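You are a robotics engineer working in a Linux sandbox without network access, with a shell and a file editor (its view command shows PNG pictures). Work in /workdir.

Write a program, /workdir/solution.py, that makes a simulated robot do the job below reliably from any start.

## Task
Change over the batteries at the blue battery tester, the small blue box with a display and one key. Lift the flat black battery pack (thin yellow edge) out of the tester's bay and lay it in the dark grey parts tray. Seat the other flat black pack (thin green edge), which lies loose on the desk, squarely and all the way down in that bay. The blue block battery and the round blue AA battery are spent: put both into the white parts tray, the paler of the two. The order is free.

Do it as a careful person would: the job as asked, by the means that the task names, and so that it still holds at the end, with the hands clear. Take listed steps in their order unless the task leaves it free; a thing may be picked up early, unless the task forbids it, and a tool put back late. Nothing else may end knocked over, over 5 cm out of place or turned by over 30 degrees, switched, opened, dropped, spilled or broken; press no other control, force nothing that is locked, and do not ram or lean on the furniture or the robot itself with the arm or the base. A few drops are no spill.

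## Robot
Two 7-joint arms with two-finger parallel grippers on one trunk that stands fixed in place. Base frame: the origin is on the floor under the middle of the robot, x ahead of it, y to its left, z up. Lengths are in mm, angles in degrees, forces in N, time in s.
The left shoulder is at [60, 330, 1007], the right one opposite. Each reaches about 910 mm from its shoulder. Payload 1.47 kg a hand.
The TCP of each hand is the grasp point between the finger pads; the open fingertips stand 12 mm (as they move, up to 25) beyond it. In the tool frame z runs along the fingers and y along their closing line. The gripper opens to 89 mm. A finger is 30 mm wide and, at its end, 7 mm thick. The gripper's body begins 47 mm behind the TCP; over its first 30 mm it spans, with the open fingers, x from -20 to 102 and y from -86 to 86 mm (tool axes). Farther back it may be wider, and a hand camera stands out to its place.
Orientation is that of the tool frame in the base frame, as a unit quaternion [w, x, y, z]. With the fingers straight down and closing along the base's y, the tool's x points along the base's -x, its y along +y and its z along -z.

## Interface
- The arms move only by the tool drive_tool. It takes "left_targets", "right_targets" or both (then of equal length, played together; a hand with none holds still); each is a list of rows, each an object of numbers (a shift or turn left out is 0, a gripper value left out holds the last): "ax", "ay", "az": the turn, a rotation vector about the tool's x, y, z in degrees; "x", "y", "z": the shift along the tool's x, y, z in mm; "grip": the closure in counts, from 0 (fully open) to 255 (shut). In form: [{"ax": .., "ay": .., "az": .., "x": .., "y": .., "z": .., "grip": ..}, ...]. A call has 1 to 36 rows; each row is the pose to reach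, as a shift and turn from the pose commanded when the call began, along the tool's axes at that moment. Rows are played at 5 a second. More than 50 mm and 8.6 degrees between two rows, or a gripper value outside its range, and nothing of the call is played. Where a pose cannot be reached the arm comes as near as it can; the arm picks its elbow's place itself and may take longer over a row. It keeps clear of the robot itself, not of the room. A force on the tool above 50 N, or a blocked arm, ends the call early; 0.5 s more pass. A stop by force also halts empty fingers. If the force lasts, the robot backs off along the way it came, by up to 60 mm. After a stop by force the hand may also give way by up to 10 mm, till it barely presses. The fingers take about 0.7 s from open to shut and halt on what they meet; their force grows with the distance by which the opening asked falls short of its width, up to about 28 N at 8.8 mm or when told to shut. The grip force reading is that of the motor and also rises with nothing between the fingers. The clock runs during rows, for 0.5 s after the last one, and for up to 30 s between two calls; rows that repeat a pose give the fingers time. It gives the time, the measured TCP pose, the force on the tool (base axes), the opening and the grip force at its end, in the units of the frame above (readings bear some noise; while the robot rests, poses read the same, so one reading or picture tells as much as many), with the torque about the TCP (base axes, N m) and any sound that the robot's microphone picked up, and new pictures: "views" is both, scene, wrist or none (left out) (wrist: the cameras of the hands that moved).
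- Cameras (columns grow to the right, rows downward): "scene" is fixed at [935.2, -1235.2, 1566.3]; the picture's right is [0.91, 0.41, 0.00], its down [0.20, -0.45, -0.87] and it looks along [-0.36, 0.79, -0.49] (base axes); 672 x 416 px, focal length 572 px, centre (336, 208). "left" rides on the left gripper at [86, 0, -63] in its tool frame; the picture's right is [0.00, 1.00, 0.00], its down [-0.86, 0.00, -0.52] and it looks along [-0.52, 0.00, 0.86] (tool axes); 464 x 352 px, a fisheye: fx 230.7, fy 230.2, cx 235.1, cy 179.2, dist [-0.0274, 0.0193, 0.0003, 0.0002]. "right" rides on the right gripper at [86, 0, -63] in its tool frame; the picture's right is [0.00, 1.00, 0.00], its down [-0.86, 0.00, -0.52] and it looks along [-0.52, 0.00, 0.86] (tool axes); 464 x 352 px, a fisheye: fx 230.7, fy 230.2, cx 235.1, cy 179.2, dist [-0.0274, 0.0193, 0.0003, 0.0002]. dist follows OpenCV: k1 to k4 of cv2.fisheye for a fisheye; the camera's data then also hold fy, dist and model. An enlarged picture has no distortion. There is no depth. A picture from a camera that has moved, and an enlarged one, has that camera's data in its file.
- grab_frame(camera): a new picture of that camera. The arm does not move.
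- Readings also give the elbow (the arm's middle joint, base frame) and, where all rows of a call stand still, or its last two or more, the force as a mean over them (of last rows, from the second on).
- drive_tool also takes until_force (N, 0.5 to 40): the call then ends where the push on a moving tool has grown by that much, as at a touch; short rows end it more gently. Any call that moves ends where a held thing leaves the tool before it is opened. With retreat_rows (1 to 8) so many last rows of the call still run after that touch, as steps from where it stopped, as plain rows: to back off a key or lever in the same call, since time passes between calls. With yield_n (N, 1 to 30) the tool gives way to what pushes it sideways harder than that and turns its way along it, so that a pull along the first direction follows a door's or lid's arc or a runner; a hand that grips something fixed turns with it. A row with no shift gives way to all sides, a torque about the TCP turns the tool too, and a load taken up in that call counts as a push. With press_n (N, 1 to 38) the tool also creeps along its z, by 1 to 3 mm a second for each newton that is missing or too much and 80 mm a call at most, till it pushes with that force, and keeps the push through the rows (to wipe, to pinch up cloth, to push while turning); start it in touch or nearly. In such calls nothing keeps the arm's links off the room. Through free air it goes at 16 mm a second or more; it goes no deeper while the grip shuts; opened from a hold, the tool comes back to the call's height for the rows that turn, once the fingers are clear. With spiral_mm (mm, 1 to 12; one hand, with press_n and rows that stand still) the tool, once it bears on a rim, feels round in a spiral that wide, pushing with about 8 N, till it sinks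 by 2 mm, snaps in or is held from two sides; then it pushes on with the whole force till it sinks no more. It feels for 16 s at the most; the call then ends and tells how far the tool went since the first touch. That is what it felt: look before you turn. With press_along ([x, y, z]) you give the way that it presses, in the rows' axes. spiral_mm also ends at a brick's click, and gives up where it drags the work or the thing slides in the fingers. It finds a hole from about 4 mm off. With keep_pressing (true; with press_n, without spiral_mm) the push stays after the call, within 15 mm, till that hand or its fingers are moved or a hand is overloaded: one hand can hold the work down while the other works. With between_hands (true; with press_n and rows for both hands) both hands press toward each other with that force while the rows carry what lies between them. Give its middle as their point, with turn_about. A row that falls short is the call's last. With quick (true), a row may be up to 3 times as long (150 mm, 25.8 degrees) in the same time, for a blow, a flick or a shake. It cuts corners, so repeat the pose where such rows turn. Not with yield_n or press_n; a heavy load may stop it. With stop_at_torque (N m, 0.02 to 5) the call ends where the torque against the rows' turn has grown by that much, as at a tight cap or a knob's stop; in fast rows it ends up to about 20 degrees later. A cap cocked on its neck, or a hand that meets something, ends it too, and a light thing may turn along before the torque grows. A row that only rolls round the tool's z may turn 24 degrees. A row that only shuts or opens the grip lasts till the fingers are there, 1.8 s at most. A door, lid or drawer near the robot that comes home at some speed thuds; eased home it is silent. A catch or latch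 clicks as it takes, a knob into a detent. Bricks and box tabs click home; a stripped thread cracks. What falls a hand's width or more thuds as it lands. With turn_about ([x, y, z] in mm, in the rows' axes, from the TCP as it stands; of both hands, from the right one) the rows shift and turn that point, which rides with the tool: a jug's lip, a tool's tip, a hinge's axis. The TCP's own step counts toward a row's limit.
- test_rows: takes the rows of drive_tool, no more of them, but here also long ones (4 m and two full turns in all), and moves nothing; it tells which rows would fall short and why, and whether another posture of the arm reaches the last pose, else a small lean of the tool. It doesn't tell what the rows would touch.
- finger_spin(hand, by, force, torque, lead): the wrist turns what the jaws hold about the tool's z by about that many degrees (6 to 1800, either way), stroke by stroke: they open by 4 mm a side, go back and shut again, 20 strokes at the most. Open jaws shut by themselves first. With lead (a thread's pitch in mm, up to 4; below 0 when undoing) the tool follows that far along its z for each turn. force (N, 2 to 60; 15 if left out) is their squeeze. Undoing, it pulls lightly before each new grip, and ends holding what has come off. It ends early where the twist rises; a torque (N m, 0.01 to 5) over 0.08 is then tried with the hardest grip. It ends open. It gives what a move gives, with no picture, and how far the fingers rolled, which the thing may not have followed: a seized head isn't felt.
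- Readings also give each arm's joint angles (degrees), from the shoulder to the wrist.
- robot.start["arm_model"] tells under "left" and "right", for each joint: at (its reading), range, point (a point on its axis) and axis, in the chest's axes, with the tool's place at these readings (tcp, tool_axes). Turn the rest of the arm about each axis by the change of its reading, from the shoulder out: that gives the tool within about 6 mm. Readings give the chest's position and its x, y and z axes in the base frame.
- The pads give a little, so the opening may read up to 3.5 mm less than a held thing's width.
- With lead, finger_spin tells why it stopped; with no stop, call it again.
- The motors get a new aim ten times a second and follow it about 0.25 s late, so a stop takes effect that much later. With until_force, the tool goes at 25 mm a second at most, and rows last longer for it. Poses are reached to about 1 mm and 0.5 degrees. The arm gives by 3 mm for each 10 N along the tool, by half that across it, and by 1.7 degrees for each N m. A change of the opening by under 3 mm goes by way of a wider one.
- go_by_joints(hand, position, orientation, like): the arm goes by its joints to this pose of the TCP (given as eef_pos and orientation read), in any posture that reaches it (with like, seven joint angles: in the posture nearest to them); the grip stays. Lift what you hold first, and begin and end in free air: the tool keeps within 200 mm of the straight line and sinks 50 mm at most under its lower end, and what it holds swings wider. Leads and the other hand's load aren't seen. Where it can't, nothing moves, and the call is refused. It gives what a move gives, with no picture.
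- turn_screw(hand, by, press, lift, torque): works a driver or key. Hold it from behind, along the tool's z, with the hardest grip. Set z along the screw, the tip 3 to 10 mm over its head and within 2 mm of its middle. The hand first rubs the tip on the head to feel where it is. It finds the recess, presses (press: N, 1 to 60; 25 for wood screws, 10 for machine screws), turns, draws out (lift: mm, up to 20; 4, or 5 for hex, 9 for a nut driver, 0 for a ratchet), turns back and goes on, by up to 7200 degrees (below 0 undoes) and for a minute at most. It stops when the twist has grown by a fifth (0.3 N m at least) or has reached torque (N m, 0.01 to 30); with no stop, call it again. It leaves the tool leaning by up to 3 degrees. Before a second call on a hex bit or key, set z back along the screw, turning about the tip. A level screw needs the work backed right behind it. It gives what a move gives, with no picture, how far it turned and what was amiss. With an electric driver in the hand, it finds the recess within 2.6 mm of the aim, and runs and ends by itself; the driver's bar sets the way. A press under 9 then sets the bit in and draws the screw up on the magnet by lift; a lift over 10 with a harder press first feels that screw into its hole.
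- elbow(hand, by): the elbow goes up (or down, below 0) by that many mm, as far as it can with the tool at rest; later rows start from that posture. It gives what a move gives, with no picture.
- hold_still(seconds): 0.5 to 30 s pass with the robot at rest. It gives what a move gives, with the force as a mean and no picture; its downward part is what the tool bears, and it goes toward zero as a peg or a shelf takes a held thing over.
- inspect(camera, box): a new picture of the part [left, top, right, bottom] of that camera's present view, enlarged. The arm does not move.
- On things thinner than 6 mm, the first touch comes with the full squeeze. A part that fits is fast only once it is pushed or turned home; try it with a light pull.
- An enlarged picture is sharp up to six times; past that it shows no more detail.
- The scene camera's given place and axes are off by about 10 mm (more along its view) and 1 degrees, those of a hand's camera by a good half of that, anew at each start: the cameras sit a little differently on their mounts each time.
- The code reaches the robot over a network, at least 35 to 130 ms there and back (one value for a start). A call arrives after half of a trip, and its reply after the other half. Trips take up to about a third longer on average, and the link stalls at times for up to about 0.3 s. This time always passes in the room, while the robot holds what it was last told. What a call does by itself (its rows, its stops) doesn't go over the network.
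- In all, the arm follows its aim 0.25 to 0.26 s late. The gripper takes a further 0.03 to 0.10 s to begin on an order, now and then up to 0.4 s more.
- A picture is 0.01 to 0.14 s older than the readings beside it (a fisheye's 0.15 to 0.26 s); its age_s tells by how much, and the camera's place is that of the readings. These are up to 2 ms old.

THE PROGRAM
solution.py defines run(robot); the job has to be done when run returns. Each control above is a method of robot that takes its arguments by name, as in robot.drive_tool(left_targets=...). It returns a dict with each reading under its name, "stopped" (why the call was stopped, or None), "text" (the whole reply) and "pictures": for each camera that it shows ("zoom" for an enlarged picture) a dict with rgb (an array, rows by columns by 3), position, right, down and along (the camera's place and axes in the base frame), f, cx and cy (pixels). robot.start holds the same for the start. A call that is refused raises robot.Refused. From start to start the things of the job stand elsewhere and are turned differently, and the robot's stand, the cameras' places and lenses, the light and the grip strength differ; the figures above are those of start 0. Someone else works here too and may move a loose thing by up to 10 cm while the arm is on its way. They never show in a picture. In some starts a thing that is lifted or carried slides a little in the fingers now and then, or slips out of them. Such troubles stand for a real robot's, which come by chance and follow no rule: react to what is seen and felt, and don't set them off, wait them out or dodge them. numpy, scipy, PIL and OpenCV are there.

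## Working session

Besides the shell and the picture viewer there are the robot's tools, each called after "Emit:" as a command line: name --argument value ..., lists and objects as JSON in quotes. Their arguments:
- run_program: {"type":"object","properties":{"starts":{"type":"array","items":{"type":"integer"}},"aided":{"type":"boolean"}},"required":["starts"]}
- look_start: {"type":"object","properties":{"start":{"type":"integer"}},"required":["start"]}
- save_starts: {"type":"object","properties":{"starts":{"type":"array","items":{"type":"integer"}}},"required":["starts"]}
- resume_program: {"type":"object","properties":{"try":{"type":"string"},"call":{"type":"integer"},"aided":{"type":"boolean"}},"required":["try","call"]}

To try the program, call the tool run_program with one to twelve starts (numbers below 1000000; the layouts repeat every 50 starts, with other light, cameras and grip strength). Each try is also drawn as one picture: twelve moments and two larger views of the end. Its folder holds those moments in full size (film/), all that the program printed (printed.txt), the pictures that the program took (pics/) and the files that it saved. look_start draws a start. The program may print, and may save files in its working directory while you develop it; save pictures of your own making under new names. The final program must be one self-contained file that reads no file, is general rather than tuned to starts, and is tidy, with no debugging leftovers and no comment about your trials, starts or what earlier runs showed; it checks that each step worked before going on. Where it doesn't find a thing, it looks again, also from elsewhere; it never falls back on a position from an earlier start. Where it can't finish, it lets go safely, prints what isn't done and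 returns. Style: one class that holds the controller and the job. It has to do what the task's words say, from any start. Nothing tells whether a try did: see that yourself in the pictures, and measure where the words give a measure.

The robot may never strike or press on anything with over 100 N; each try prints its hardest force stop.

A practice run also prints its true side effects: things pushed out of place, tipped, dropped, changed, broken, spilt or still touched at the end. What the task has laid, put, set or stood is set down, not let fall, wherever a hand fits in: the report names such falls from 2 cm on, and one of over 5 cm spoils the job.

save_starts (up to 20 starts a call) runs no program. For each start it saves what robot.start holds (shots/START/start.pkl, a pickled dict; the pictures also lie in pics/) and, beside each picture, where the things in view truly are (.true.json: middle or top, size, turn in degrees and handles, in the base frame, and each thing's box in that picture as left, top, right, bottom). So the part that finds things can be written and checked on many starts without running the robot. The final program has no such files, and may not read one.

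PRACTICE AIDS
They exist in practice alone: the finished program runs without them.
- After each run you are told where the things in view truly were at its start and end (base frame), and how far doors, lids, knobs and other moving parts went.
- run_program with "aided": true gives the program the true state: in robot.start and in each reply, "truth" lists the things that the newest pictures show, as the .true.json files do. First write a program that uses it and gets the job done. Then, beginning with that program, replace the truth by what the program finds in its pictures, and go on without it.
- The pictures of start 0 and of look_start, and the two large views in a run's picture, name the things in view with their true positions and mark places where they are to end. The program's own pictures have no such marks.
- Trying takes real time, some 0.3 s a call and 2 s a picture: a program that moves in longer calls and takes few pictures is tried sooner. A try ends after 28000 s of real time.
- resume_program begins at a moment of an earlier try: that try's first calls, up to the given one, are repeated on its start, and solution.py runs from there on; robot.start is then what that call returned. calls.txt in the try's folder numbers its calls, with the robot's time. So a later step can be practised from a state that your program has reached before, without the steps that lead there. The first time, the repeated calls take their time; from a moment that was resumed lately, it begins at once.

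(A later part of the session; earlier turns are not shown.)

```bash
cd /workdir && sed -n 1,420p solution.py
```

```text
"""Battery change-over at the cell tester (lengths in mm, angles in degrees, poses 4 x 4)."""
import itertools

import cv2
import numpy as np
from scipy.optimize import least_squares
from scipy.spatial.transform import Rotation

# The robot.
SIDE = {"left": 1, "right": -1}
UPPER_ARM, FOREARM, WRIST_OFFSET, HAND_LENGTH = 297.7, 351.2, 76.0, 247.0
WRIST_NEAREST, WRIST_FARTHEST = 230.0, 637.0    # from the shoulder, with the elbow neither folded nor straight
FULL_OPENING = 89.0
ROW_KEYS = ("x", "y", "z", "ax", "ay", "az")
CAMERA_MOUNT = np.array([[0, -0.856, -0.517, 86], [1, 0, 0, 0], [0, -0.517, 0.856, -63], [0, 0, 0, 1]])

# The things. Each has its origin in the middle of its top; the fingers close best along its y.
SIZE = {"tester": (88, 84, 18), "grey tray": (110, 80, 16), "white tray": (110, 80, 16),
        "yellow pack": (35, 53, 7), "green pack": (35, 53, 7), "block battery": (48, 26, 17.5),
        "AA battery": (50, 14.3, 14.3)}
BAY_X, BAY_DEPTH = 12.0, 4.0        # the bay lies this far from the tester's middle, away from display and key
KEY, KEY_SIZE = (-25, -24, 3), (20, 20, 3)
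STRIPE_X = 16.0                     # a pack's coloured stripe runs along its edge on this side
TRAY_WALL, TRAY_FLOOR = 5.0, 1.0

# The job: where each thing goes, how far from a tray's middle it may lie, how deep it is gripped, and how high it
# travels: so low that it cannot fall far, yet clear of the trays and the tester should it slide down in the fingers.
GOAL = {"block battery": "white tray", "AA battery": "white tray", "yellow pack": "grey tray", "green pack": "tester"}
SLOTS = {"block battery": (-19, 19), "AA battery": (-23, 23, -28, 28), "yellow pack": (0,)}
GRIP_DEPTH = {"block battery": 14.0, "AA battery": 12.8, "yellow pack": 4.0, "green pack": 4.0}
CARRY_HEIGHT = {"block battery": 33.0, "AA battery": 36.0, "yellow pack": 26.0, "green pack": 26.0}
PLAY = 8.0              # the fingers stand this much wider than what they take or leave
SQUEEZE = 14.0          # the fingers first close only so much beyond a pack's width, lest a miss drag the tester
HOVER = 50.0            # height of the last look before a grip
FREE_HEIGHT = 120.0     # from here up the arm may swing by its joints

# Looking. The desk's height is only guessed for the first pictures and then measured.
DESK_GUESS = 750.0
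CALIBRATION_SPOTS = ((680, 140), (620, 40), (720, 240))
CALIBRATION_VIEWS = (((0, 0, 0), 230, 0, 18), ((0, 100, 0), 220, 0, 15), ((-20, 0, 0), 210, 70, 30),
                     ((0, 0, 0), 280, 0, 38), ((-20, 0, 0), 210, -70, 30), ((0, -100, 0), 220, 0, 15),
                     ((-70, 0, 0), 220, 0, 0))      # aim beside the spot, distance, yaw, lean
SURVEYS = (((620, 330), (620, 0), (620, -330)),
           ((480, -480), (480, -160), (480, 160), (480, 480)),
           ((760, 480), (760, 160), (760, -160), (760, -480)))

# What a thing looks like from above: the colour, length, width and middle (x) of its outline, the height of the
# walls that add to it, and marks (colour, how much of it, weight, points). A tray's outer walls may take on the
# desk's colour, so half of their height counts.
TRAY_OUTLINE = ("grey", 110, 80, 0, 8, [("blue", 0, 0.5, [(x, y) for x in (-45, 0, 45) for y in (-32, 32)])])
PACK_OUTLINE = ("black", 35, 53, 0, 7, [("black", 1, 0.3, [(x, y) for x in (-8, 0, 8) for y in (-16, 0, 16)])])
BLOCK_MARKS = [("small blue", 1, 0.5, [(0, 0), (12, 0), (-12, 0)])]
BLOCK_ON_EDGE = ("small blue", 44.5, 17.5, 0, 26, BLOCK_MARKS)
OUTLINE = {
    "tester": ("blue", 88, 84, 0, 15, [("blue", 0, 0.5, [(x, y) for x in (-1, 12, 25) for y in (-20, 0, 20)]),
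                                       ("blue", 1, 0.3, [(-10, -20), (-10, 0), (-10, 20), (-26, -8), (32.5, 0)])]),
    "grey tray": TRAY_OUTLINE, "white tray": TRAY_OUTLINE, "yellow pack": PACK_OUTLINE, "green pack": PACK_OUTLINE,
    "block battery": ("small blue", 44.5, 26, 0, 17.5, BLOCK_MARKS),
    "AA battery": ("small blue", 39, 14.3, 5, 0, [("grey", 1, 0.15, [(-20, 0), (-20, 3), (-20, -3)])])}
SHADE = {"grey tray": (-1.5, -0.04), "white tray": (-0.04, 1.0)}    # lightness beside the desk's
PRINT = {"tester": "panel", "yellow pack": "label", "green pack": "label"}
PATCH = 11              # half the side of a matched patch, in cells


class BatteryChange:
    """Finds the things with the hand cameras and does the job; a step that fails raises RuntimeError."""

    def __init__(self, robot):
        self.robot = robot
        self.troubles = (RuntimeError, robot.Refused, np.linalg.LinAlgError, cv2.error)
        self.readings = robot.start
        self.at_rest = False
        self.aim = {hand: self.tool(hand) for hand in SIDE}
        self.aim_readings = dict.fromkeys(SIDE, 1)
        self.desk = DESK_GUESS
        self.mount_error, self.desk_tint = {}, {}
        self.prints, self.things = {}, {}
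        self.holding = {"left": None, "right": None}    # name, its pose in the tool's frame, width between the pads
        self.failures = []                              # the thing's name, its pose and the kind of grasp or "slide"
        self.dropped = set()                            # things that may lie askew, on another side or by a wall
        self.doubts = []                                # names and poses that a look on the way has called in question
        self.seat_in_tester = self.pose((BAY_X, 0, SIZE["green pack"][2] - BAY_DEPTH))

    # ---------------------------------------------------------------- geometry

    @staticmethod
    def pose(position=(0, 0, 0), turn=None):
        """A pose from a position and a rotation vector."""
        pose = np.eye(4)
        pose[:3, 3] = position
        if turn is not None:
            pose[:3, :3] = cv2.Rodrigues(np.radians(turn))[0]
        return pose

    @staticmethod
    def apply(pose, points):
        return np.asarray(points, float) @ pose[:3, :3].T + pose[:3, 3]

    @staticmethod
    def turn_of(pose):
        return Rotation.from_matrix(pose[:3, :3]).as_rotvec(degrees=True)

    @staticmethod
    def yaw_of(pose):
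        return np.degrees(np.arctan2(pose[1, 0], pose[0, 0]))

    @staticmethod
    def tilt_of(pose):
        return np.degrees(np.arccos(np.clip(pose[2, 2], -1, 1)))

    @staticmethod
    def wrap(angle):
        return (angle + 180) % 360 - 180

    @staticmethod
    def apart(first, second):
        """The distance between two poses along the desk."""
        return np.linalg.norm(first[:2, 3] - second[:2, 3])

    def alike(self, first, second, distance, angle):
        step = np.linalg.inv(first) @ second
        return np.linalg.norm(step[:3, 3]) < distance and np.linalg.norm(self.turn_of(step)) < angle

    def outside(self, pose, size, points):
        """How far the points lie outside a thing's outline; below 0 within it."""
        beyond = np.abs(self.apply(np.linalg.inv(pose), points)[..., :2]) - np.array(size[:2]) / 2
        return np.linalg.norm(np.maximum(beyond, 0), axis=-1) + np.minimum(beyond.max(axis=-1), 0)

    def corners(self, pose, size):
        """The corners of a thing, those of its top first."""
        return self.apply(pose, np.array([(x, y, z) for z in (0, -1) for x in (-0.5, 0.5) for y in (-0.5, 0.5)]) * size)

    def level(self, x, y, z, yaw=0.0):
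        return self.pose((x, y, z), (0, 0, yaw))

    def raised(self, pose, by):
        return self.pose((0, 0, by)) @ pose

    def downward(self, yaw, lean):
        """The tool pointing down, its camera on the side given by yaw, the fingers leaning that way."""
        return self.pose(turn=(0, 0, yaw)) @ self.pose(turn=(180, 0, 0)) @ self.pose(turn=(0, lean, 0))

    def line(self, start, end, stride):
        """Poses along a straight line, the end included."""
        shift, turn = end[:3, 3] - start[:3, 3], self.turn_of(np.linalg.inv(start) @ end)
        count = int(max(1, np.ceil(np.linalg.norm(shift) / stride), np.ceil(np.linalg.norm(turn) / 7)))
        return [self.pose(shift * k / count) @ start @ self.pose(turn=turn * k / count) for k in range(1, count + 1)]

    # ---------------------------------------------------------------- what the arms can do

    @staticmethod
    def fingertip(opening):
        """How far the fingertips stand beyond the TCP; they swing on links 55 mm long."""
        return np.sqrt(55.0 ** 2 - (opening / 2 - 9.0) ** 2) - 30.0

    def shoulder(self, hand):
        return np.array(self.robot.start["chest position"]) + self.robot.start["arm_model"][hand]["point"][0]

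    def bearing(self, hand, pose):
        dx, dy = pose[:2, 3] - self.shoulder(hand)[:2]
        return np.degrees(np.arctan2(dy, dx))

    def twist(self, hand, tool):
        """The tool's yaw relative to the arm's direction; the last joint ends near +-175."""
        return self.wrap(self.yaw_of(tool) - self.bearing(hand, tool))

    def wrist(self, hand, tool):
        """Where the wrist is, seen from the shoulder, with the tool at this pose."""
        along = tool[:3, 2]
        flange = tool[:3, 3] - HAND_LENGTH * along - self.shoulder(hand)
        across = flange - (flange @ along) * along
        return flange - WRIST_OFFSET * across / np.linalg.norm(across)

    def posture(self, hand, tool):
        """Rough joint angles for this pose with the elbow up."""
        wrist = self.wrist(hand, tool)
        span = np.clip(np.linalg.norm(wrist), 100, WRIST_FARTHEST)
        rise = np.degrees(np.arcsin(np.clip(wrist[2] / span, -1, 1)))
        upper = np.degrees(np.arccos((span ** 2 + UPPER_ARM ** 2 - FOREARM ** 2) / (2 * span * UPPER_ARM)))
        bend = np.degrees(np.arccos((span ** 2 - UPPER_ARM ** 2 - FOREARM ** 2) / (2 * UPPER_ARM * FOREARM)))
        outward = np.degrees(np.arcsin(tool[:2, 2] @ wrist[:2] / np.linalg.norm(wrist[:2])))
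        second, fourth = 80 - rise - upper, bend + 23
        sign = np.sign(self.robot.start["arm_model"][hand]["axis"][0][2])
        return [float(angle) for angle in (sign * self.bearing(hand, tool), second, 0, fourth, 0,
                                           180 - second - fourth - outward, -sign * self.twist(hand, tool))]

    def strain(self, hand, tool, slack=0.0):
        """How awkward this pose is for the arm; inf near the end of its reach or of a joint, or by slack nearer."""
        span, twist = np.linalg.norm(self.wrist(hand, tool)), abs(self.twist(hand, tool))
        if not WRIST_NEAREST - slack < span < WRIST_FARTHEST + slack or twist > 155 + slack:
            return np.inf
        bend = self.posture(hand, tool)[5]
        if bend < 22 - slack:
            return np.inf
        return max(span - 610, 0) / 15 + max(330 - span, 0) / 50 + max(40 - bend, 0) / 10 + (twist / 130) ** 2

    def within_reach(self, hand, tool):
        """The pose, drawn in toward the shoulder as far as the arm needs."""
        wrist = self.wrist(hand, tool)
        excess = max(np.linalg.norm(wrist) - WRIST_FARTHEST + 15, 0)
        return self.pose((*(-excess * wrist[:2] / np.linalg.norm(wrist[:2])), 0)) @ tool

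    def route(self, hand, start, end, slack=0.0):
        """Poses from one tool pose to another within the arm's range, turning on the way or at a stop; or None."""
        turn = self.twist(hand, end) + self.bearing(hand, end) - self.twist(hand, start) - self.bearing(hand, start)
        shift = end[:3, 3] - start[:3, 3]
        tilt = self.turn_of((self.pose(turn=(0, 0, turn)) @ start).T @ end)

        def at(gone, turned):
            pose = self.pose(turn=(0, 0, turn * turned)) @ start @ self.pose(turn=tilt * turned)
            pose[:3, 3] = start[:3, 3] + shift * gone
            return pose

        for stops in ([], [(1, 0)], [(0, 1)], [(0.5, 0), (0.5, 1)]):
            corners, poses = np.array([(0, 0), *stops, (1, 1)], float), []
            for first, second in zip(corners, corners[1:]):
                gone, turned = second - first
                count = 1 + int(max(gone * np.linalg.norm(shift) / 25, turned * (abs(turn) + np.linalg.norm(tilt)) / 7))
                poses += [at(*share) for share in np.linspace(first, second, count + 1)[1:]]
            if all(self.strain(hand, pose, slack) < np.inf for pose in poses[1:]):
                return poses
        return None

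    # ---------------------------------------------------------------- moving

    def tool(self, hand):
        w, x, y, z = self.readings[hand + "_orientation"]
        return self.pose(self.readings[hand + "_eef_pos"], Rotation.from_quat([x, y, z, w]).as_rotvec(degrees=True))

    def opening(self, hand):
        return self.readings[hand + "_gripper_width"]

    def note_aim(self, hand, asked):
        """Rows start from the commanded pose, which the arm misses a little; it is averaged over the last moves."""
        tool = self.tool(hand)
        if asked is None or not self.alike(asked, tool, 2.5, 1.5):
            self.aim[hand], self.aim_readings[hand] = tool, 1
        else:
            count = self.aim_readings[hand] = min(self.aim_readings[hand] + 1, 5)
            miss = np.linalg.inv(asked) @ tool
            self.aim[hand] = asked @ self.pose(miss[:3, 3] / count, self.turn_of(miss) / count)

    def drive(self, hand, poses, opening=None, **options):
        """Plays the poses as rows; returns why the robot stopped early, or None."""
        self.at_rest = False
        grip = {} if opening is None else {"grip": float(np.clip(255 * (1 - opening / FULL_OPENING), 0, 255))}
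        for first in range(0, len(poses), 24):
            some = poses[first:first + 24]
            steps = [np.linalg.inv(self.aim[hand]) @ pose for pose in some]
            rows = [dict(zip(ROW_KEYS, np.r_[step[:3, 3], self.turn_of(step)].tolist()), **grip) for step in steps]
            self.readings = self.robot.drive_tool(**{hand + "_targets": rows}, **options)
            if self.readings["stopped"]:
                self.note_aim(hand, None)
                return self.readings["stopped"]
            if not all(np.allclose(step, np.eye(4)) for step in steps):
                self.note_aim(hand, some[-1])
        return None

    def travel(self, hand, poses, opening=None):
        """Plays the poses and checks that the tool has come to the last one, if need be with a second, slow move."""
        end = poses[-1]
        for _ in range(2):
            stopped = self.drive(hand, poses + [end], opening)
            if stopped:
                raise RuntimeError(stopped)
            if self.alike(self.tool(hand), end, 4, 3):
                return
            poses = self.line(self.aim[hand], end, 10) + [end]
        raise RuntimeError(f"the {hand} arm fell short")

    def move(self, hand, target, opening=None, stride=30.0):
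        self.travel(hand, self.line(self.aim[hand], target, stride), opening)

    def set_fingers(self, hand, opening):
        self.drive(hand, [self.aim[hand]] * 5, opening)

    def lower(self, hand, drop, force=2.0):
        """Sinks slowly by so much, or till the tool touches; tells whether it did."""
        poses = self.line(self.aim[hand], self.raised(self.aim[hand], -drop), 1)
        return self.drive(hand, poses, until_force=force) is not None

    def rise(self, hand):
        """Lifts the empty hand clear of all things and opens it."""
        tool = self.tool(hand)
        height = tool[2, 3] - self.desk
        if height < 60:
            self.drive(hand, self.line(tool, self.raised(tool, 65 - height), 15))
        if height < FREE_HEIGHT - 30 or self.opening(hand) < FULL_OPENING - 5:
            free = self.within_reach(hand, self.raised(tool, max(FREE_HEIGHT - height, 0)))
            self.drive(hand, self.line(self.tool(hand), free, 25) + [free], FULL_OPENING)

    def swing(self, hand, target):
        """Takes the empty hand to a pose in free air by the arm's joints."""
        self.rise(hand)
        x, y, z, w = Rotation.from_matrix(target[:3, :3]).as_quat()
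        self.at_rest = False
        self.readings = self.robot.go_by_joints(
            hand=hand, position=target[:3, 3].tolist(), orientation=[float(v) for v in (w, x, y, z)],
            like=self.posture(hand, target))
        self.aim_readings[hand] = 1
        self.note_aim(hand, target)
        if self.readings["stopped"]:
            raise RuntimeError(self.readings["stopped"])

    def park(self, hand):
        rest = self.pose((400, 530 * SIDE[hand], self.desk + 280)) @ self.downward(30 * SIDE[hand], 0)
        if not self.alike(self.tool(hand), rest, 20, 10):
            self.swing(hand, rest)

    def reach_out(self, hand, target):
        """Swings one hand to a pose, the other being out of its way; if need be by way of its own resting place."""
        self.park("left" if hand == "right" else "right")
        try:
            self.swing(hand, target)
        except self.robot.Refused:
            self.park(hand)
            self.swing(hand, target)

    # ---------------------------------------------------------------- pictures

    def viewpoint(self, centre, distance, yaw, lean):
        """The tool pose from which the centre is seen in the clear part of the picture, above the fingers."""
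        tool = self.downward(yaw, lean)
        seen = self.apply(tool @ CAMERA_MOUNT, distance * np.array([0, -0.17, 0.985]))
        return self.pose(np.asarray(centre) - seen) @ tool

    def go_over(self, centre, distance, skew=0.0, hands=SIDE):
        """Brings the best placed hand's camera over a place, as nearly straight above as it can; returns the hand."""
        options = []
        for hand in hands:
            for lean in range(0, 55, 3):
                tool = self.viewpoint(centre, distance, self.bearing(hand, self.pose(centre)) + skew, lean)
                near = self.within_reach(hand, tool)
                cost = self.strain(hand, near) + abs(lean - 21) / 10 + self.apart(near, tool) / 10
                options.append((cost + self.apart(self.tool(hand), near) / 600, hand, near))
        _, hand, tool = min(options, key=lambda option: option[0])
        if not self.alike(self.tool(hand), tool, 15, 5):
            self.reach_out(hand, tool)
        return hand

    def look(self, hand, centre, radius):
        """An enlarged picture of this part of the desk, taken at rest."""
        if not self.at_rest:
            self.readings, self.at_rest = self.robot.hold_still(seconds=0.7), True
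        lens, mount_error = self.robot.start["pictures"][hand], self.mount_error.get(hand, np.eye(4))
        x, y, z = self.apply(np.linalg.inv(self.tool(hand) @ CAMERA_MOUNT @ mount_error), centre)
        off_axis = np.hypot(x, y) + 1e-6
        middle = np.array([lens["cx"], lens["cy"]]) + lens["f"] * np.arctan2(off_axis, z) * np.array([x, y]) / off_axis
        half = np.clip(lens["f"] * np.arctan(radius / np.linalg.norm([x, y, z])), 35, 170)
        middle = np.clip(middle, half, np.array(lens["rgb"].shape[1::-1]) - half)
        box = [int(round(v)) for v in (*(middle - half), *(middle + half))]
        picture = self.robot.inspect(camera=hand, box=box)["pictures"]["zoom"]
        given = np.eye(4)
        given[:3] = np.column_stack([picture[key] for key in ("right", "down", "along", "position")])
        return {"hand": hand, "rgb": picture["rgb"], "f": picture["f"], "given": given, "camera": given @ mount_error,
                "centre": np.array([picture["cx"], picture["cy"]]), "tool": self.tool(hand),
                "opening": self.opening(hand), "holding": self.holding[hand]}

    def project(self, view, points):
        seen = self.apply(np.linalg.inv(view["camera"]), points)
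        return view["centre"] + view["f"] * seen[..., :2] / np.maximum(seen[..., 2:], 1.0)

    def unhidden(self, view):
        """Which pixels are covered neither by the gripper nor by what it holds."""
        clear = np.ones(view["rgb"].shape[:2], np.uint8)
        clear[max(0, int(view["centre"][1] + 0.6 * view["f"])):] = 0
        half, tip = view["opening"] / 2, self.fingertip(view["opening"])
        solids = [(view["tool"], (-width, width), (side * (half - inward), side * (half + outward)), span)
                  for side in (1, -1)
                  for width, inward, outward, span in ((16.5, 1.5, 9, (-20, tip + 1.5)), (17, 1.5, 16, (-20, tip - 14)),
                                                       (21, 6, 36, (-40, tip - 38)))]
        if view["holding"]:
            name, in_hand, _ = view["holding"]
            length, width, height = SIZE[name]
            solids.append((view["tool"] @ in_hand, (-length / 2 - 3, length / 2 + 3),
                           (-width / 2 - 2, width / 2 + 2), (-height - 2, 2)))
        for frame, *spans in solids:
            corners = np.stack(np.meshgrid(*spans), -1).reshape(-1, 3)
            outline = np.clip(self.project(view, self.apply(frame, corners)), -20000, 20000)
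            cv2.fillConvexPoly(clear, cv2.convexHull(outline.astype(np.int32)), 0)
        return clear

    def flatten(self, view, plane, half, pitch):
        """The picture as it lies on a plane (rows along its x, columns along its y), and where it is valid."""
        count = np.round(np.broadcast_to(half, 2) / pitch).astype(int)
        x, y = np.meshgrid(*(np.arange(-n, n + 1) * pitch for n in count), indexing="ij")
        pixels = self.project(view, self.apply(plane, np.dstack([x, y, 0 * x]))).astype(np.float32)
        shrink = pitch * view["f"] / np.linalg.norm(plane[:3, 3] - view["camera"][:3, 3])
        rgb = cv2.GaussianBlur(view["rgb"].astype(np.float32), (0, 0), max(0.3, 0.4 * shrink))
        return (cv2.remap(rgb, pixels, None, cv2.INTER_LINEAR, borderMode=cv2.BORDER_REPLICATE),
                cv2.remap(self.unhidden(view), pixels, None, cv2.INTER_NEAREST))

    @staticmethod
    def on_plane(cells, shape, pitch):
        """The place on its plane of each (row, column) of a flattened picture."""
        cells = np.atleast_2d(cells)
        return np.column_stack([(cells - (np.array(shape[:2]) - 1) / 2) * pitch, np.zeros(len(cells))])

    @staticmethod
    def detail(rgb):
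        """The fine pattern of a picture, free of its brightness and of soft shadows."""
        grey = np.sqrt(rgb.mean(axis=2) + 4)
        return cv2.GaussianBlur(grey, (0, 0), 0.8) - cv2.GaussianBlur(grey, (0, 0), 6)

    @staticmethod
    def landmarks(detail, valid, count):
        """Cells of a pattern that can be recognised again."""
        inner = cv2.erode(valid, np.ones((2 * PATCH + 1,) * 2), borderValue=0)
        corners = cv2.goodFeaturesToTrack(detail, count, 0.002, PATCH, mask=inner, blockSize=7)
        return np.zeros((0, 2), int) if corners is None else corners[:, 0, ::-1].astype(int)

    @staticmethod
    def follow(detail, cells, other, valid, radius, least=0.75):
        """Where the patches round these cells lie in the other pattern, which may have a wider margin; else nan."""
        margin = (np.array(other.shape) - detail.shape) // 2
        inner = cv2.erode(valid, np.ones((2 * PATCH + 1,) * 2), borderValue=0)
        found = np.full((len(cells), 2), np.nan)
        for index, (row, column) in enumerate(cells):
            patch = detail[row - PATCH:row + PATCH + 1, column - PATCH:column + PATCH + 1]
            top, left = np.maximum((row, column) + margin - PATCH - radius, 0)
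```

```bash
cd /workdir && sed -n 420,830p solution.py
```

```text
            top, left = np.maximum((row, column) + margin - PATCH - radius, 0)
            bottom, right = (row, column) + margin + PATCH + radius + 1
            fit = cv2.matchTemplate(other[top:bottom, left:right], patch, cv2.TM_CCOEFF_NORMED)
            r, c = np.unravel_index(fit.argmax(), fit.shape)
            inside = 0 < r < fit.shape[0] - 1 and 0 < c < fit.shape[1] - 1
            if inside and fit[r, c] > least and inner[top + r + PATCH, left + c + PATCH]:
                before, after = fit[(r - 1, r), (c, c - 1)], fit[(r + 1, r), (c, c + 1)]
                shift = 0.5 * (before - after) / np.minimum(before + after - 2 * fit[r, c], -1e-6)
                found[index] = (top + r + PATCH, left + c + PATCH) + shift
        return found

    # ---------------------------------------------------------------- calibration

    def calibrate(self, hand):
        """Measures how a hand's camera sits, the desk's height and the desk's colour in that camera."""
        for x, y in CALIBRATION_SPOTS:
            centre, views = np.array([x, y * SIDE[hand], self.desk]), []
            try:
                for aim, distance, yaw, lean in CALIBRATION_VIEWS:
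                    self.reach_out(hand, self.viewpoint(centre + aim, distance, yaw - 18 * SIDE[hand], lean))
                    views.append(self.look(hand, centre, 110))
            except self.troubles as trouble:
                print(f"Calibrating the {hand} camera: {trouble}")
                continue
            fit = self.fit_mount(views, centre)
            if fit is not None:
                self.mount_error[hand], desk = fit
                self.desk += (desk - self.desk) / len(self.mount_error)
                front = self.level(590, 100 * SIDE[hand], self.desk)
                view = self.look(self.go_over(front[:3, 3], 380, hands=[hand]), front[:3, 3], 240)
                rgb, valid = self.flatten(view, front, (80, 220), 2.0)
                self.desk_tint[hand] = np.median(self.tints(rgb)[valid > 0], axis=0)
                return
        raise RuntimeError(f"the {hand} camera finds no marks on the desk")

    def fit_mount(self, views, centre):
        """The camera's error on its mount and the desk's height, from marks seen in several views."""
        error, desk, pitch = np.zeros(6), centre[2], 0.5
        for radius in (40, 14):
            plane = self.level(centre[0], centre[1], desk)
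            views = [dict(view, camera=view["given"] @ self.pose(error[:3], error[3:])) for view in views]
            flats = [self.flatten(view, plane, 130, pitch) for view in views]
            details = [self.detail(rgb) for rgb, _ in flats]
            cells = self.landmarks(details[0], flats[0][1], 400)
            rays = []
            for view, detail, (_, valid) in zip(views, details, flats):
                found = self.follow(details[0], cells, detail, valid, radius)
                seen = self.apply(np.linalg.inv(view["camera"]) @ plane, self.on_plane(found, detail.shape, pitch))
                rays.append(seen / np.linalg.norm(seen, axis=1, keepdims=True))
            rays = np.array(rays)
            rays = rays[:, np.isfinite(rays[..., 0]).sum(axis=0) >= len(views) - 2]
            for limit in (3.0, 1.0, 0.5):
                if rays.shape[1] < 25:
                    return None
                error = least_squares(lambda e: np.r_[self.triangulate(views, rays, e)[1].ravel(), 0.01 * e],
                                      error, loss="cauchy", f_scale=limit / 3, max_nfev=30).x
                marks, misses = self.triangulate(views, rays, error)
                good = np.linalg.norm(misses, axis=2).max(axis=0) < limit
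                rays, heights = rays[:, good], marks[good, 2]
            if len(heights) < 25:
                return None
            alike = np.abs(heights[:, None] - heights) < 1.0
            crowd = alike.sum(axis=1)
            floor = heights[crowd >= 0.3 * crowd.max()].min()
            desk = np.median(heights[(heights > floor - 1) & (heights < floor + 3)])
        return self.pose(error[:3], error[3:]), desk

    def triangulate(self, views, rays, error):
        """The marks nearest to their rays (views by marks by 3), and how far each ray misses, as seen from 200 mm."""
        cameras = np.array([view["given"] for view in views]) @ self.pose(error[:3], error[3:])
        seen = np.isfinite(rays[..., :1, None])
        along = np.einsum("vij,vmj->vmi", cameras[:, :3, :3], np.nan_to_num(rays))
        across = (np.eye(3) - along[..., None] * along[..., None, :]) * seen
        origins = cameras[:, None, :3, 3]
        marks = np.linalg.solve(across.sum(axis=0), (across @ origins[..., None]).sum(axis=0))[..., 0]
        offsets = marks - origins
        return marks, 200 * (across @ offsets[..., None])[..., 0] / np.linalg.norm(offsets, axis=2, keepdims=True)

    # ---------------------------------------------------------------- finding things by their outline

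    @staticmethod
    def tints(rgb):
        """Redness, blueness and lightness, as logarithms."""
        red, green, blue = np.moveaxis(np.log(rgb + 6), -1, 0)
        return np.stack([red - green, blue - red, (red + green + blue) / 3], -1)

    def colour_maps(self, view, plane, half, pitch):
        """Maps on a plane, from 0 to 1, of how blue, grey or black it is beside the pink desk; nan where hidden."""
        rgb, valid = self.flatten(view, plane, half, pitch)
        redness, blueness, lightness = np.moveaxis(self.tints(rgb) - self.desk_tint[view["hand"]], -1, 0)
        bare = (valid > 0) & (np.abs(redness) < 0.06) & (np.abs(blueness) < 0.15)
        if bare.mean() > 0.1:
            redness, blueness = redness - np.median(redness[bare]), blueness - np.median(blueness[bare])
        not_yellow = np.clip((cv2.GaussianBlur(blueness + redness, (0, 0), 1 / pitch) + 0.055) / 0.035, 0, 1)
        not_blue = np.clip((0.9 - blueness) / 0.3, 0, 1)
        blue = np.clip((blueness - 0.3) / 0.4, 0, 1)
        grey = np.clip((-0.02 - redness) / 0.11, 0, 1) * not_blue * not_yellow
        ground = np.percentile(lightness, 75)
        if pitch >= 1:      # a wide map holds both sunlit and shaded parts
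            ground = (cv2.medianBlur(np.clip(128 + 40 * lightness, 0, 255).astype(np.uint8), 101) - 128.0) / 40
        black = np.maximum(ground - lightness - 0.2, 0) / 0.4 * np.clip((0.02 - redness) / 0.06, 0, 1) * not_blue
        _, blobs, boxes, _ = cv2.connectedComponentsWithStats((blue > 0.3).astype(np.uint8))
        small = boxes[:, 2:4].max(axis=1) * pitch < 85
        small[0] = True
        maps = {"blue": blue, "small blue": blue * small[blobs], "grey": grey, "black": black, "lightness": lightness}
        return {key: np.where(valid > 0, values, np.nan).astype(np.float32) for key, values in maps.items()}

    @staticmethod
    def sample(values, points, places, pitch):
        """The values at points (of a thing) with the thing at each of the places (x, y, yaw); 0 is the map's middle."""
        cos, sin = np.cos(np.radians(places[:, 2:])), np.sin(np.radians(places[:, 2:]))
        rows = (places[:, :1] + cos * points[..., 0] - sin * points[..., 1]) / pitch + (values.shape[0] - 1) / 2
        columns = (places[:, 1:2] + sin * points[..., 0] + cos * points[..., 1]) / pitch + (values.shape[1] - 1) / 2
        return cv2.remap(values, columns.astype(np.float32), rows.astype(np.float32), cv2.INTER_LINEAR,
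                         borderValue=float("nan"))

    def likeness(self, maps, pitch, outline, places, eye, gaps):
        """How well an outline fits at each place, up to 1. The eye is where the camera stands."""
        colour, length, width, shift, wall, marks = outline
        turn = np.radians(places[:, 2])
        offset = eye[:2] - places[:, :2]
        to_eye = np.column_stack([offset[:, 0] * np.cos(turn) + offset[:, 1] * np.sin(turn),
                                  offset[:, 1] * np.cos(turn) - offset[:, 0] * np.sin(turn)])[:, None]
        spread = np.linspace(-0.38, 0.38, 2 * len(gaps) + 2)[:, None]
        contrasts, shares = [], []
        for normal in np.array([(1, 0), (-1, 0), (0, 1), (0, -1)]):
            edge = (shift, 0) + (normal / 2 + spread * normal[::-1]) * (length, width)
            facing = ((to_eye - edge) @ normal > 0)[..., None]
            edge = edge + facing * (to_eye - edge) * wall / (wall + eye[2])
            steps = np.hstack([self.sample(maps[colour], edge - gap * normal, places, pitch)
                               - self.sample(maps[colour], edge + gap * normal, places, pitch) for gap in gaps])
            shares.append(np.isfinite(steps).mean(axis=1))
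            contrasts.append(np.nan_to_num(steps).clip(-1, 1).mean(axis=1))
        contrasts, shares = np.array(contrasts), np.array(shares)
        seen = shares.sum(axis=0)
        score = contrasts.sum(axis=0) / np.maximum(seen, 2.0)
        weakest = np.where(shares > 0.3, contrasts / np.maximum(shares, 0.3), 1).min(axis=0)
        score = 0.75 * score + 0.25 * np.minimum(weakest, score)
        for mark_colour, wanted, weight, points in marks:
            found = self.sample(maps[mark_colour], np.array(points, float), places, pitch).clip(0, 1)
            score -= weight * np.nan_to_num(np.abs(found - wanted), nan=0.3).mean(axis=1)
        return score

    def may_stand_on_edge(self, name):
        return name == "block battery" and name in self.dropped

    def outlines(self, view, name, centre, reach):
        """The places within reach of the centre where the thing's outline fits, as (score, pose), the best first."""
        fits = self.fit_outline(view, name, OUTLINE[name], centre, reach)
        if self.may_stand_on_edge(name):
            fits += self.fit_outline(view, name, BLOCK_ON_EDGE, centre, reach)
        fits.sort(key=lambda fit: -fit[0])
        return [fit for rank, fit in enumerate(fits)
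                if all(self.apart(fit[1], better) > OUTLINE[name][2] for _, better in fits[:rank])]

    def fit_outline(self, view, name, outline, centre, reach):
        """The wider the search, the better a fit has to be; in the widest the trays are told apart by their shade."""
        colour, length, width, _, wall, _ = outline
        height = SIZE[name][2]
        top = self.desk + height
        plane = self.level(centre[0], centre[1], self.desk + (max(height, wall) if wall else height / 2))
        pitch, stride = (1.0 if reach > 60 else 0.5), min(width / 5, 5.0)
        maps = self.colour_maps(view, plane, reach + length / 2 + 25, pitch)
        eye = view["camera"][:3, 3] - plane[:3, 3]
        cover = cv2.blur(np.nan_to_num(maps[colour], nan=0.3), (int(width / pitch),) * 2)
        cells = np.argwhere(cover > 0.35)
        spots = self.on_plane(cells[(cells % round(stride / pitch) == 0).all(axis=1)], cover.shape, pitch)[:, :2]
        spots = spots[np.abs(spots).max(axis=1) <= reach]
        if not len(spots):
            return []
        period = 360 if name in ("tester", "AA battery") else 180
        places = [np.column_stack([spots, np.full(len(spots), yaw)]) for yaw in range(0, period, 10)]
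        scores = np.concatenate([self.likeness(maps, pitch, outline, some, eye, (stride,)) for some in places])
        places = np.vstack(places)
        around = np.stack(np.meshgrid(*[np.arange(-2, 3.0)] * 3), -1).reshape(-1, 3) * (stride / 2, stride / 2, 4)
        fits = []
        for _ in range(10):
            if scores.max() < 0.25:
                break
            place = places[scores.argmax()]
            turned = np.abs(self.wrap((places[:, 2] - place[2]) * 360 / period)) * period / 360
            scores[(np.linalg.norm(places[:, :2] - place[:2], axis=1) < 0.6 * width) & (turned < 35)] = 0
            for scale in (1, 0.5, 0.5, 0.25, 0.12, 0.06):
                tried = place + around * scale
                fit = self.likeness(maps, pitch, outline, tried, eye, (0.8, 2.0, 4.0))
                place = tried[fit > fit.max() - 0.002].mean(axis=0)
            score = self.likeness(maps, pitch, outline, place[None], eye, (2.5, 4.0))[0]
            if score > (0.5 if reach > 30 else 0.35) and (reach < 200 or self.shade_fits(maps, pitch, name, place)):
                fits.append((score, self.level(centre[0] + place[0], centre[1] + place[1], top, place[2])))
        return fits

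    def shade_fits(self, maps, pitch, name, place):
        """Whether the thing there is as light, beside its surroundings, as the named one is."""
        if name not in SHADE:
            return True
        half = np.array(SIZE[name][:2]) / 2
        grid = np.stack(np.meshgrid(*[np.linspace(-1, 1, 9)] * 2), -1).reshape(-1, 2)
        border = grid[np.abs(grid).max(axis=1) == 1]
        inside, outside = (self.sample(maps["lightness"], points, place[None], pitch)[0]
                           for points in (grid * (half - 8), border * (half + 14)))
        if np.isnan(inside).all() or np.isnan(outside).all():
            return False
        darkest, lightest = SHADE[name]
        return darkest < np.nanpercentile(inside, 70) - np.nanmedian(outside) < lightest

    # ---------------------------------------------------------------- finding things by their print

    def learn(self, name, view, pose, size, pitch, blanks=()):
        """Keeps the print on a flat face, but for blanks (middle, size), to know it again."""
        half = np.array(size[:2]) / 2 + 3
        rgb, valid = self.flatten(view, pose, half, pitch)
        points = self.on_plane(np.argwhere(valid >= 0), valid.shape, pitch).reshape(*valid.shape, 3)
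        valid = valid * (self.outside(np.eye(4), size, points) < -0.8)
        for middle, blank in blanks:
            valid = valid * (self.outside(self.pose(middle), blank, points) > 0)
        detail = self.detail(rgb)
        self.prints[name] = {"half": half, "pitch": pitch, "detail": detail,
                             "cells": self.landmarks(detail, valid, 90), "keys": self.keys(detail, valid, pitch)}

    def keys(self, detail, valid, pitch):
        """Places and descriptions of a pattern's features that are known again at any turn."""
        grey = np.clip(128 + 45 * detail, 0, 255).astype(np.uint8)
        points, descriptions = cv2.SIFT_create(4000, contrastThreshold=0.02).detectAndCompute(grey, valid)
        cells = np.array([point.pt[::-1] for point in points]).reshape(-1, 2)
        return self.on_plane(cells, detail.shape, pitch)[:, :2], descriptions

    def recognise(self, view, name, centre, reach):
        """The poses of all faces with this print within reach of the centre."""
        known = self.prints[name]
        plane, pitch = self.level(*centre), max(known["pitch"], 0.25)
        rgb, valid = self.flatten(view, plane, reach + known["half"].max(), pitch)
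        places, descriptions = self.keys(self.detail(rgb), valid, pitch)
        if len(places) < 10:
            return []
        pairs = cv2.BFMatcher().knnMatch(descriptions, known["keys"][1], k=2)
        pairs = np.array([(best.trainIdx, best.queryIdx) for best, next_best in pairs
                          if best.distance < 0.8 * next_best.distance]).reshape(-1, 2)
        poses = []
        for _ in range(3):
            if len(pairs) < 6:
                break
            fit, used = cv2.estimateAffinePartial2D(known["keys"][0][pairs[:, 0]], places[pairs[:, 1]],
                                                    ransacReprojThreshold=1.5, maxIters=5000)
            if fit is None or used.sum() < 6:
                break
            pairs = pairs[used[:, 0] == 0]
            scale, eye = np.hypot(*fit[:, 0]), view["camera"][:3, 3]
            if 0.75 < scale < 1.3:
                middle = eye + (self.apply(plane, (*fit[:, 2], 0)) - eye) / scale
                poses.append(self.track(view, name, self.level(*middle, self.yaw_of(fit))))
        return [pose for pose in poses if pose is not None]

    def track(self, view, name, pose):
        """The exact pose of a printed face that lies within 5 mm of this pose, or None. The panel stays level."""
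        known = self.prints[name]
        pitch, free = known["pitch"], [0, 1, 2, 5] if name == "panel" else list(range(6))
        marks = self.on_plane(known["cells"], known["detail"].shape, pitch)

        def moved(change):
            full = np.zeros(6)
            full[free] = change
            return pose @ self.pose(full[:3], full[3:])

        def residuals(change, points, pixels):
            size = np.linalg.norm(pose[:3, 3] - view["camera"][:3, 3]) / view["f"]
            off = self.project(view, self.apply(moved(change), points)) - pixels
            return np.r_[size * off.ravel(), 0.005 * change]

        for radius in (5.0, 2.0, 1.0):
            rgb, valid = self.flatten(view, pose, known["half"] + 6, pitch)
            found = self.follow(known["detail"], known["cells"], self.detail(rgb), valid, int(radius / pitch), 0.65)
            good = np.isfinite(found[:, 0])
            if good.sum() < 10:
                return None
            pixels = self.project(view, self.apply(pose, self.on_plane(found[good], valid.shape, pitch)))
            fit = least_squares(residuals, np.zeros(len(free)), args=(marks[good], pixels), loss="cauchy",
                                f_scale=radius / 6)
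            pose = moved(fit.x)
        misses = np.linalg.norm(fit.fun[:-len(free)].reshape(-1, 2), axis=1)
        return pose if (misses < 0.25).sum() >= max(10, 0.5 * len(misses)) else None

    def is_pack(self, view, name, pose):
        """Whether the pack there is the named one: by its stripe's warmth or, where that is hidden, by elimination."""
        stripe, label = (np.median(self.tints(self.flatten(view, pose @ self.pose((x, 0, 0)), (0.5, 20), 0.5)[0]),
                                   axis=(0, 1)) for x in (STRIPE_X, 0))
        warmth = (stripe - label) @ (2, -1, 0)
        if abs(warmth) < 0.35:
            return not self.taken(name, pose)
        return (warmth > 0) == (name == "yellow pack")

    def read_print(self, view, name, expected, reach):
        """The exact pose of the tester or a pack, if the view shows its print within reach of where it is expected."""
        pose = self.track(view, PRINT[name], expected)
        poses = [pose] if pose is not None else self.recognise(view, PRINT[name], expected[:3, 3], reach)
        return next((pose for pose in poses if name == "tester" or self.is_pack(view, name, pose)), None)

    # ---------------------------------------------------------------- keeping track of the things

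    def taken(self, name, pose):
        """Whether another thing of the same colour is known to lie there."""
        return any(other != name and OUTLINE[other][0] == OUTLINE[name][0]
                   and self.outside(known, SIZE[other], pose[:3, 3]) < 2 for other, known in self.things.items())

    def lies_on(self, other, pose):
        return other in self.things and self.outside(self.things[other], SIZE[other], pose[:3, 3]) < 0

    def locate(self, view, name, reach, exactly=True):
        """Notes where the thing is if the view shows it within reach of its last place; tells whether it does.

        Printed things are known exactly by their print only, but for a yellow pack that may have fallen on its face.
        """
        expected, printed = self.things[name], PRINT.get(name) in self.prints
        pose = self.read_print(view, name, expected, reach) if printed else None
        if pose is None:
            if printed and exactly and not (name == "yellow pack" and name in self.dropped):
                return False
            fits = self.outlines(view, name, expected[:2, 3], reach)
            pose = next((pose for _, pose in fits if not self.taken(name, pose)), None)
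            if pose is None:
                return False
            ends_alike = printed or name not in ("tester", "AA battery")
            if ends_alike and pose[:2, 0] @ expected[:2, 0] < 0:
                pose = pose @ self.pose(turn=(0, 0, 180))
        self.things[name] = self.level(*pose[:3, 3], self.yaw_of(pose)) if self.tilt_of(pose) < 4 else pose
        return True

    def locate_contents(self, view, holder, before):
        """Looks again for the things that lay in a tray or in the tester when it stood at the pose before."""
        held = [holding[0] for holding in self.holding.values() if holding]
        for name, pose in self.things.items():
            if name in GOAL and name not in held and self.outside(before, SIZE[holder], pose[:3, 3]) < 0:
                self.things[name] = self.things[holder] @ np.linalg.inv(before) @ pose
                self.locate(view, name, 60)

    def examine(self, name, skew=0.0):
        """Looks closely at the thing and its neighbours; returns the last view, or None if it is not there."""
        expected = self.things[name]
        hand = self.go_over(expected[:3, 3], 210, skew)
        view = self.look(hand, expected[:3, 3], 170)
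        for other, pose in self.things.items():
            if other != name and self.apart(pose, expected) < 120 and (name in GOAL or not self.lies_on(name, pose)):
                self.locate(view, other, 60 if other == "tester" else 15)
        if not self.locate(view, name, 15, exactly=False) and not self.locate(view, name, 120, exactly=False):
            return None
        centre = self.things[name][:3, 3]
        if self.apart(self.things[name], expected) > 30:
            hand = self.go_over(centre, 210, skew)
        view = self.look(hand, centre, max(SIZE[name]) / 2 + 28)
        if not self.locate(view, name, 20):
            return None
        if name not in GOAL:
            self.locate_contents(view, name, expected)
        return view

    def survey(self, names, stations):
        """Looks over the desk from high up; returns the places where each thing may be, the likeliest first."""
        sightings = {name: [] for name in names}
        for x, y in stations:
            view = self.look(self.go_over((x, y, self.desk), 400), (x, y, self.desk), 240)
            for name in names:
                sightings[name] += self.outlines(view, name, (x, y), 240)
        return {name: [pose for _, pose in sorted(fits, key=lambda fit: -fit[0])] for name, fits in sightings.items()}

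    def guesses(self, name):
        """Where to look for the thing, and from which side: at its last place, then all over the desk."""
        if name in self.things:
            known = self.things[name]
            yield from ((known, skew) for skew in (0, 50, -50))
        for stations in SURVEYS:
            poses = [pose for pose in self.survey([name], stations)[name] if not self.taken(name, pose)]
            yield from ((pose, 0) for pose in poses[:3])

    def find(self, name):
        """Looks for the thing till it is seen from close by; returns that view."""
        for guess, skew in self.guesses(name):
            self.things[name] = guess
            view = self.examine(name, skew)
            if view is not None:
                return view
        self.things.pop(name, None)
        raise RuntimeError(f"the {name} is nowhere to be seen")

    def take_stock(self):
        """Finds all things roughly, and learns the prints of the tester and of the pack that sits in its bay."""
        sightings = self.survey([name for name in SIZE if name != "yellow pack"], SURVEYS[0])
        if sightings["tester"]:
            self.things["tester"] = sightings["tester"][0]
        view = self.find("tester")
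        tester = self.things["tester"]
        self.things["yellow pack"] = tester @ self.seat_in_tester
        self.learn("panel", view, tester, SIZE["tester"], 0.25, [((BAY_X, 0, 0), (42, 60)), (KEY, KEY_SIZE)])
        self.learn("label", view, self.things["yellow pack"], SIZE["yellow pack"], 0.2)
        for name, poses in sightings.items():
            poses = [pose for pose in poses if not self.taken(name, pose)]
            if poses:
                self.things.setdefault(name, poses[0])

    def free_spots(self, name):
        """Places near the thing where a fresh picture shows bare desk all round, the nearest first."""
        pose, pitch = self.things[name], 2.0
        middle = self.level(*(pose[:2, 3] + (600, 0)) / 2, self.desk)
        view = self.look(self.go_over(middle[:3, 3], 380), middle[:3, 3], 240)
        rgb, valid = self.flatten(view, middle, 220, pitch)
        redness, blueness, _ = np.moveaxis(self.tints(cv2.blur(rgb, (3, 3))) - self.desk_tint[view["hand"]], -1, 0)
        points = self.apply(middle, self.on_plane(np.argwhere(valid >= 0), valid.shape, pitch)).reshape(rgb.shape)
        bare = (np.abs(redness) < 0.07) & (np.abs(redness + blueness) < 0.06) & (valid > 0)
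        bare = cv2.medianBlur((bare | (self.outside(pose, SIZE[name], points) < 10)).astype(np.uint8), 3)
        free = pitch * cv2.distanceTransform(np.pad(bare, 1), cv2.DIST_L2, 5)[1:-1, 1:-1]
        spots = points[::10, ::10][free[::10, ::10] > max(SIZE[name]) / 2 + 22]
        return sorted(spots + (0, 0, SIZE[name][2]), key=lambda spot: np.linalg.norm(spot - pose[:3, 3]))
```

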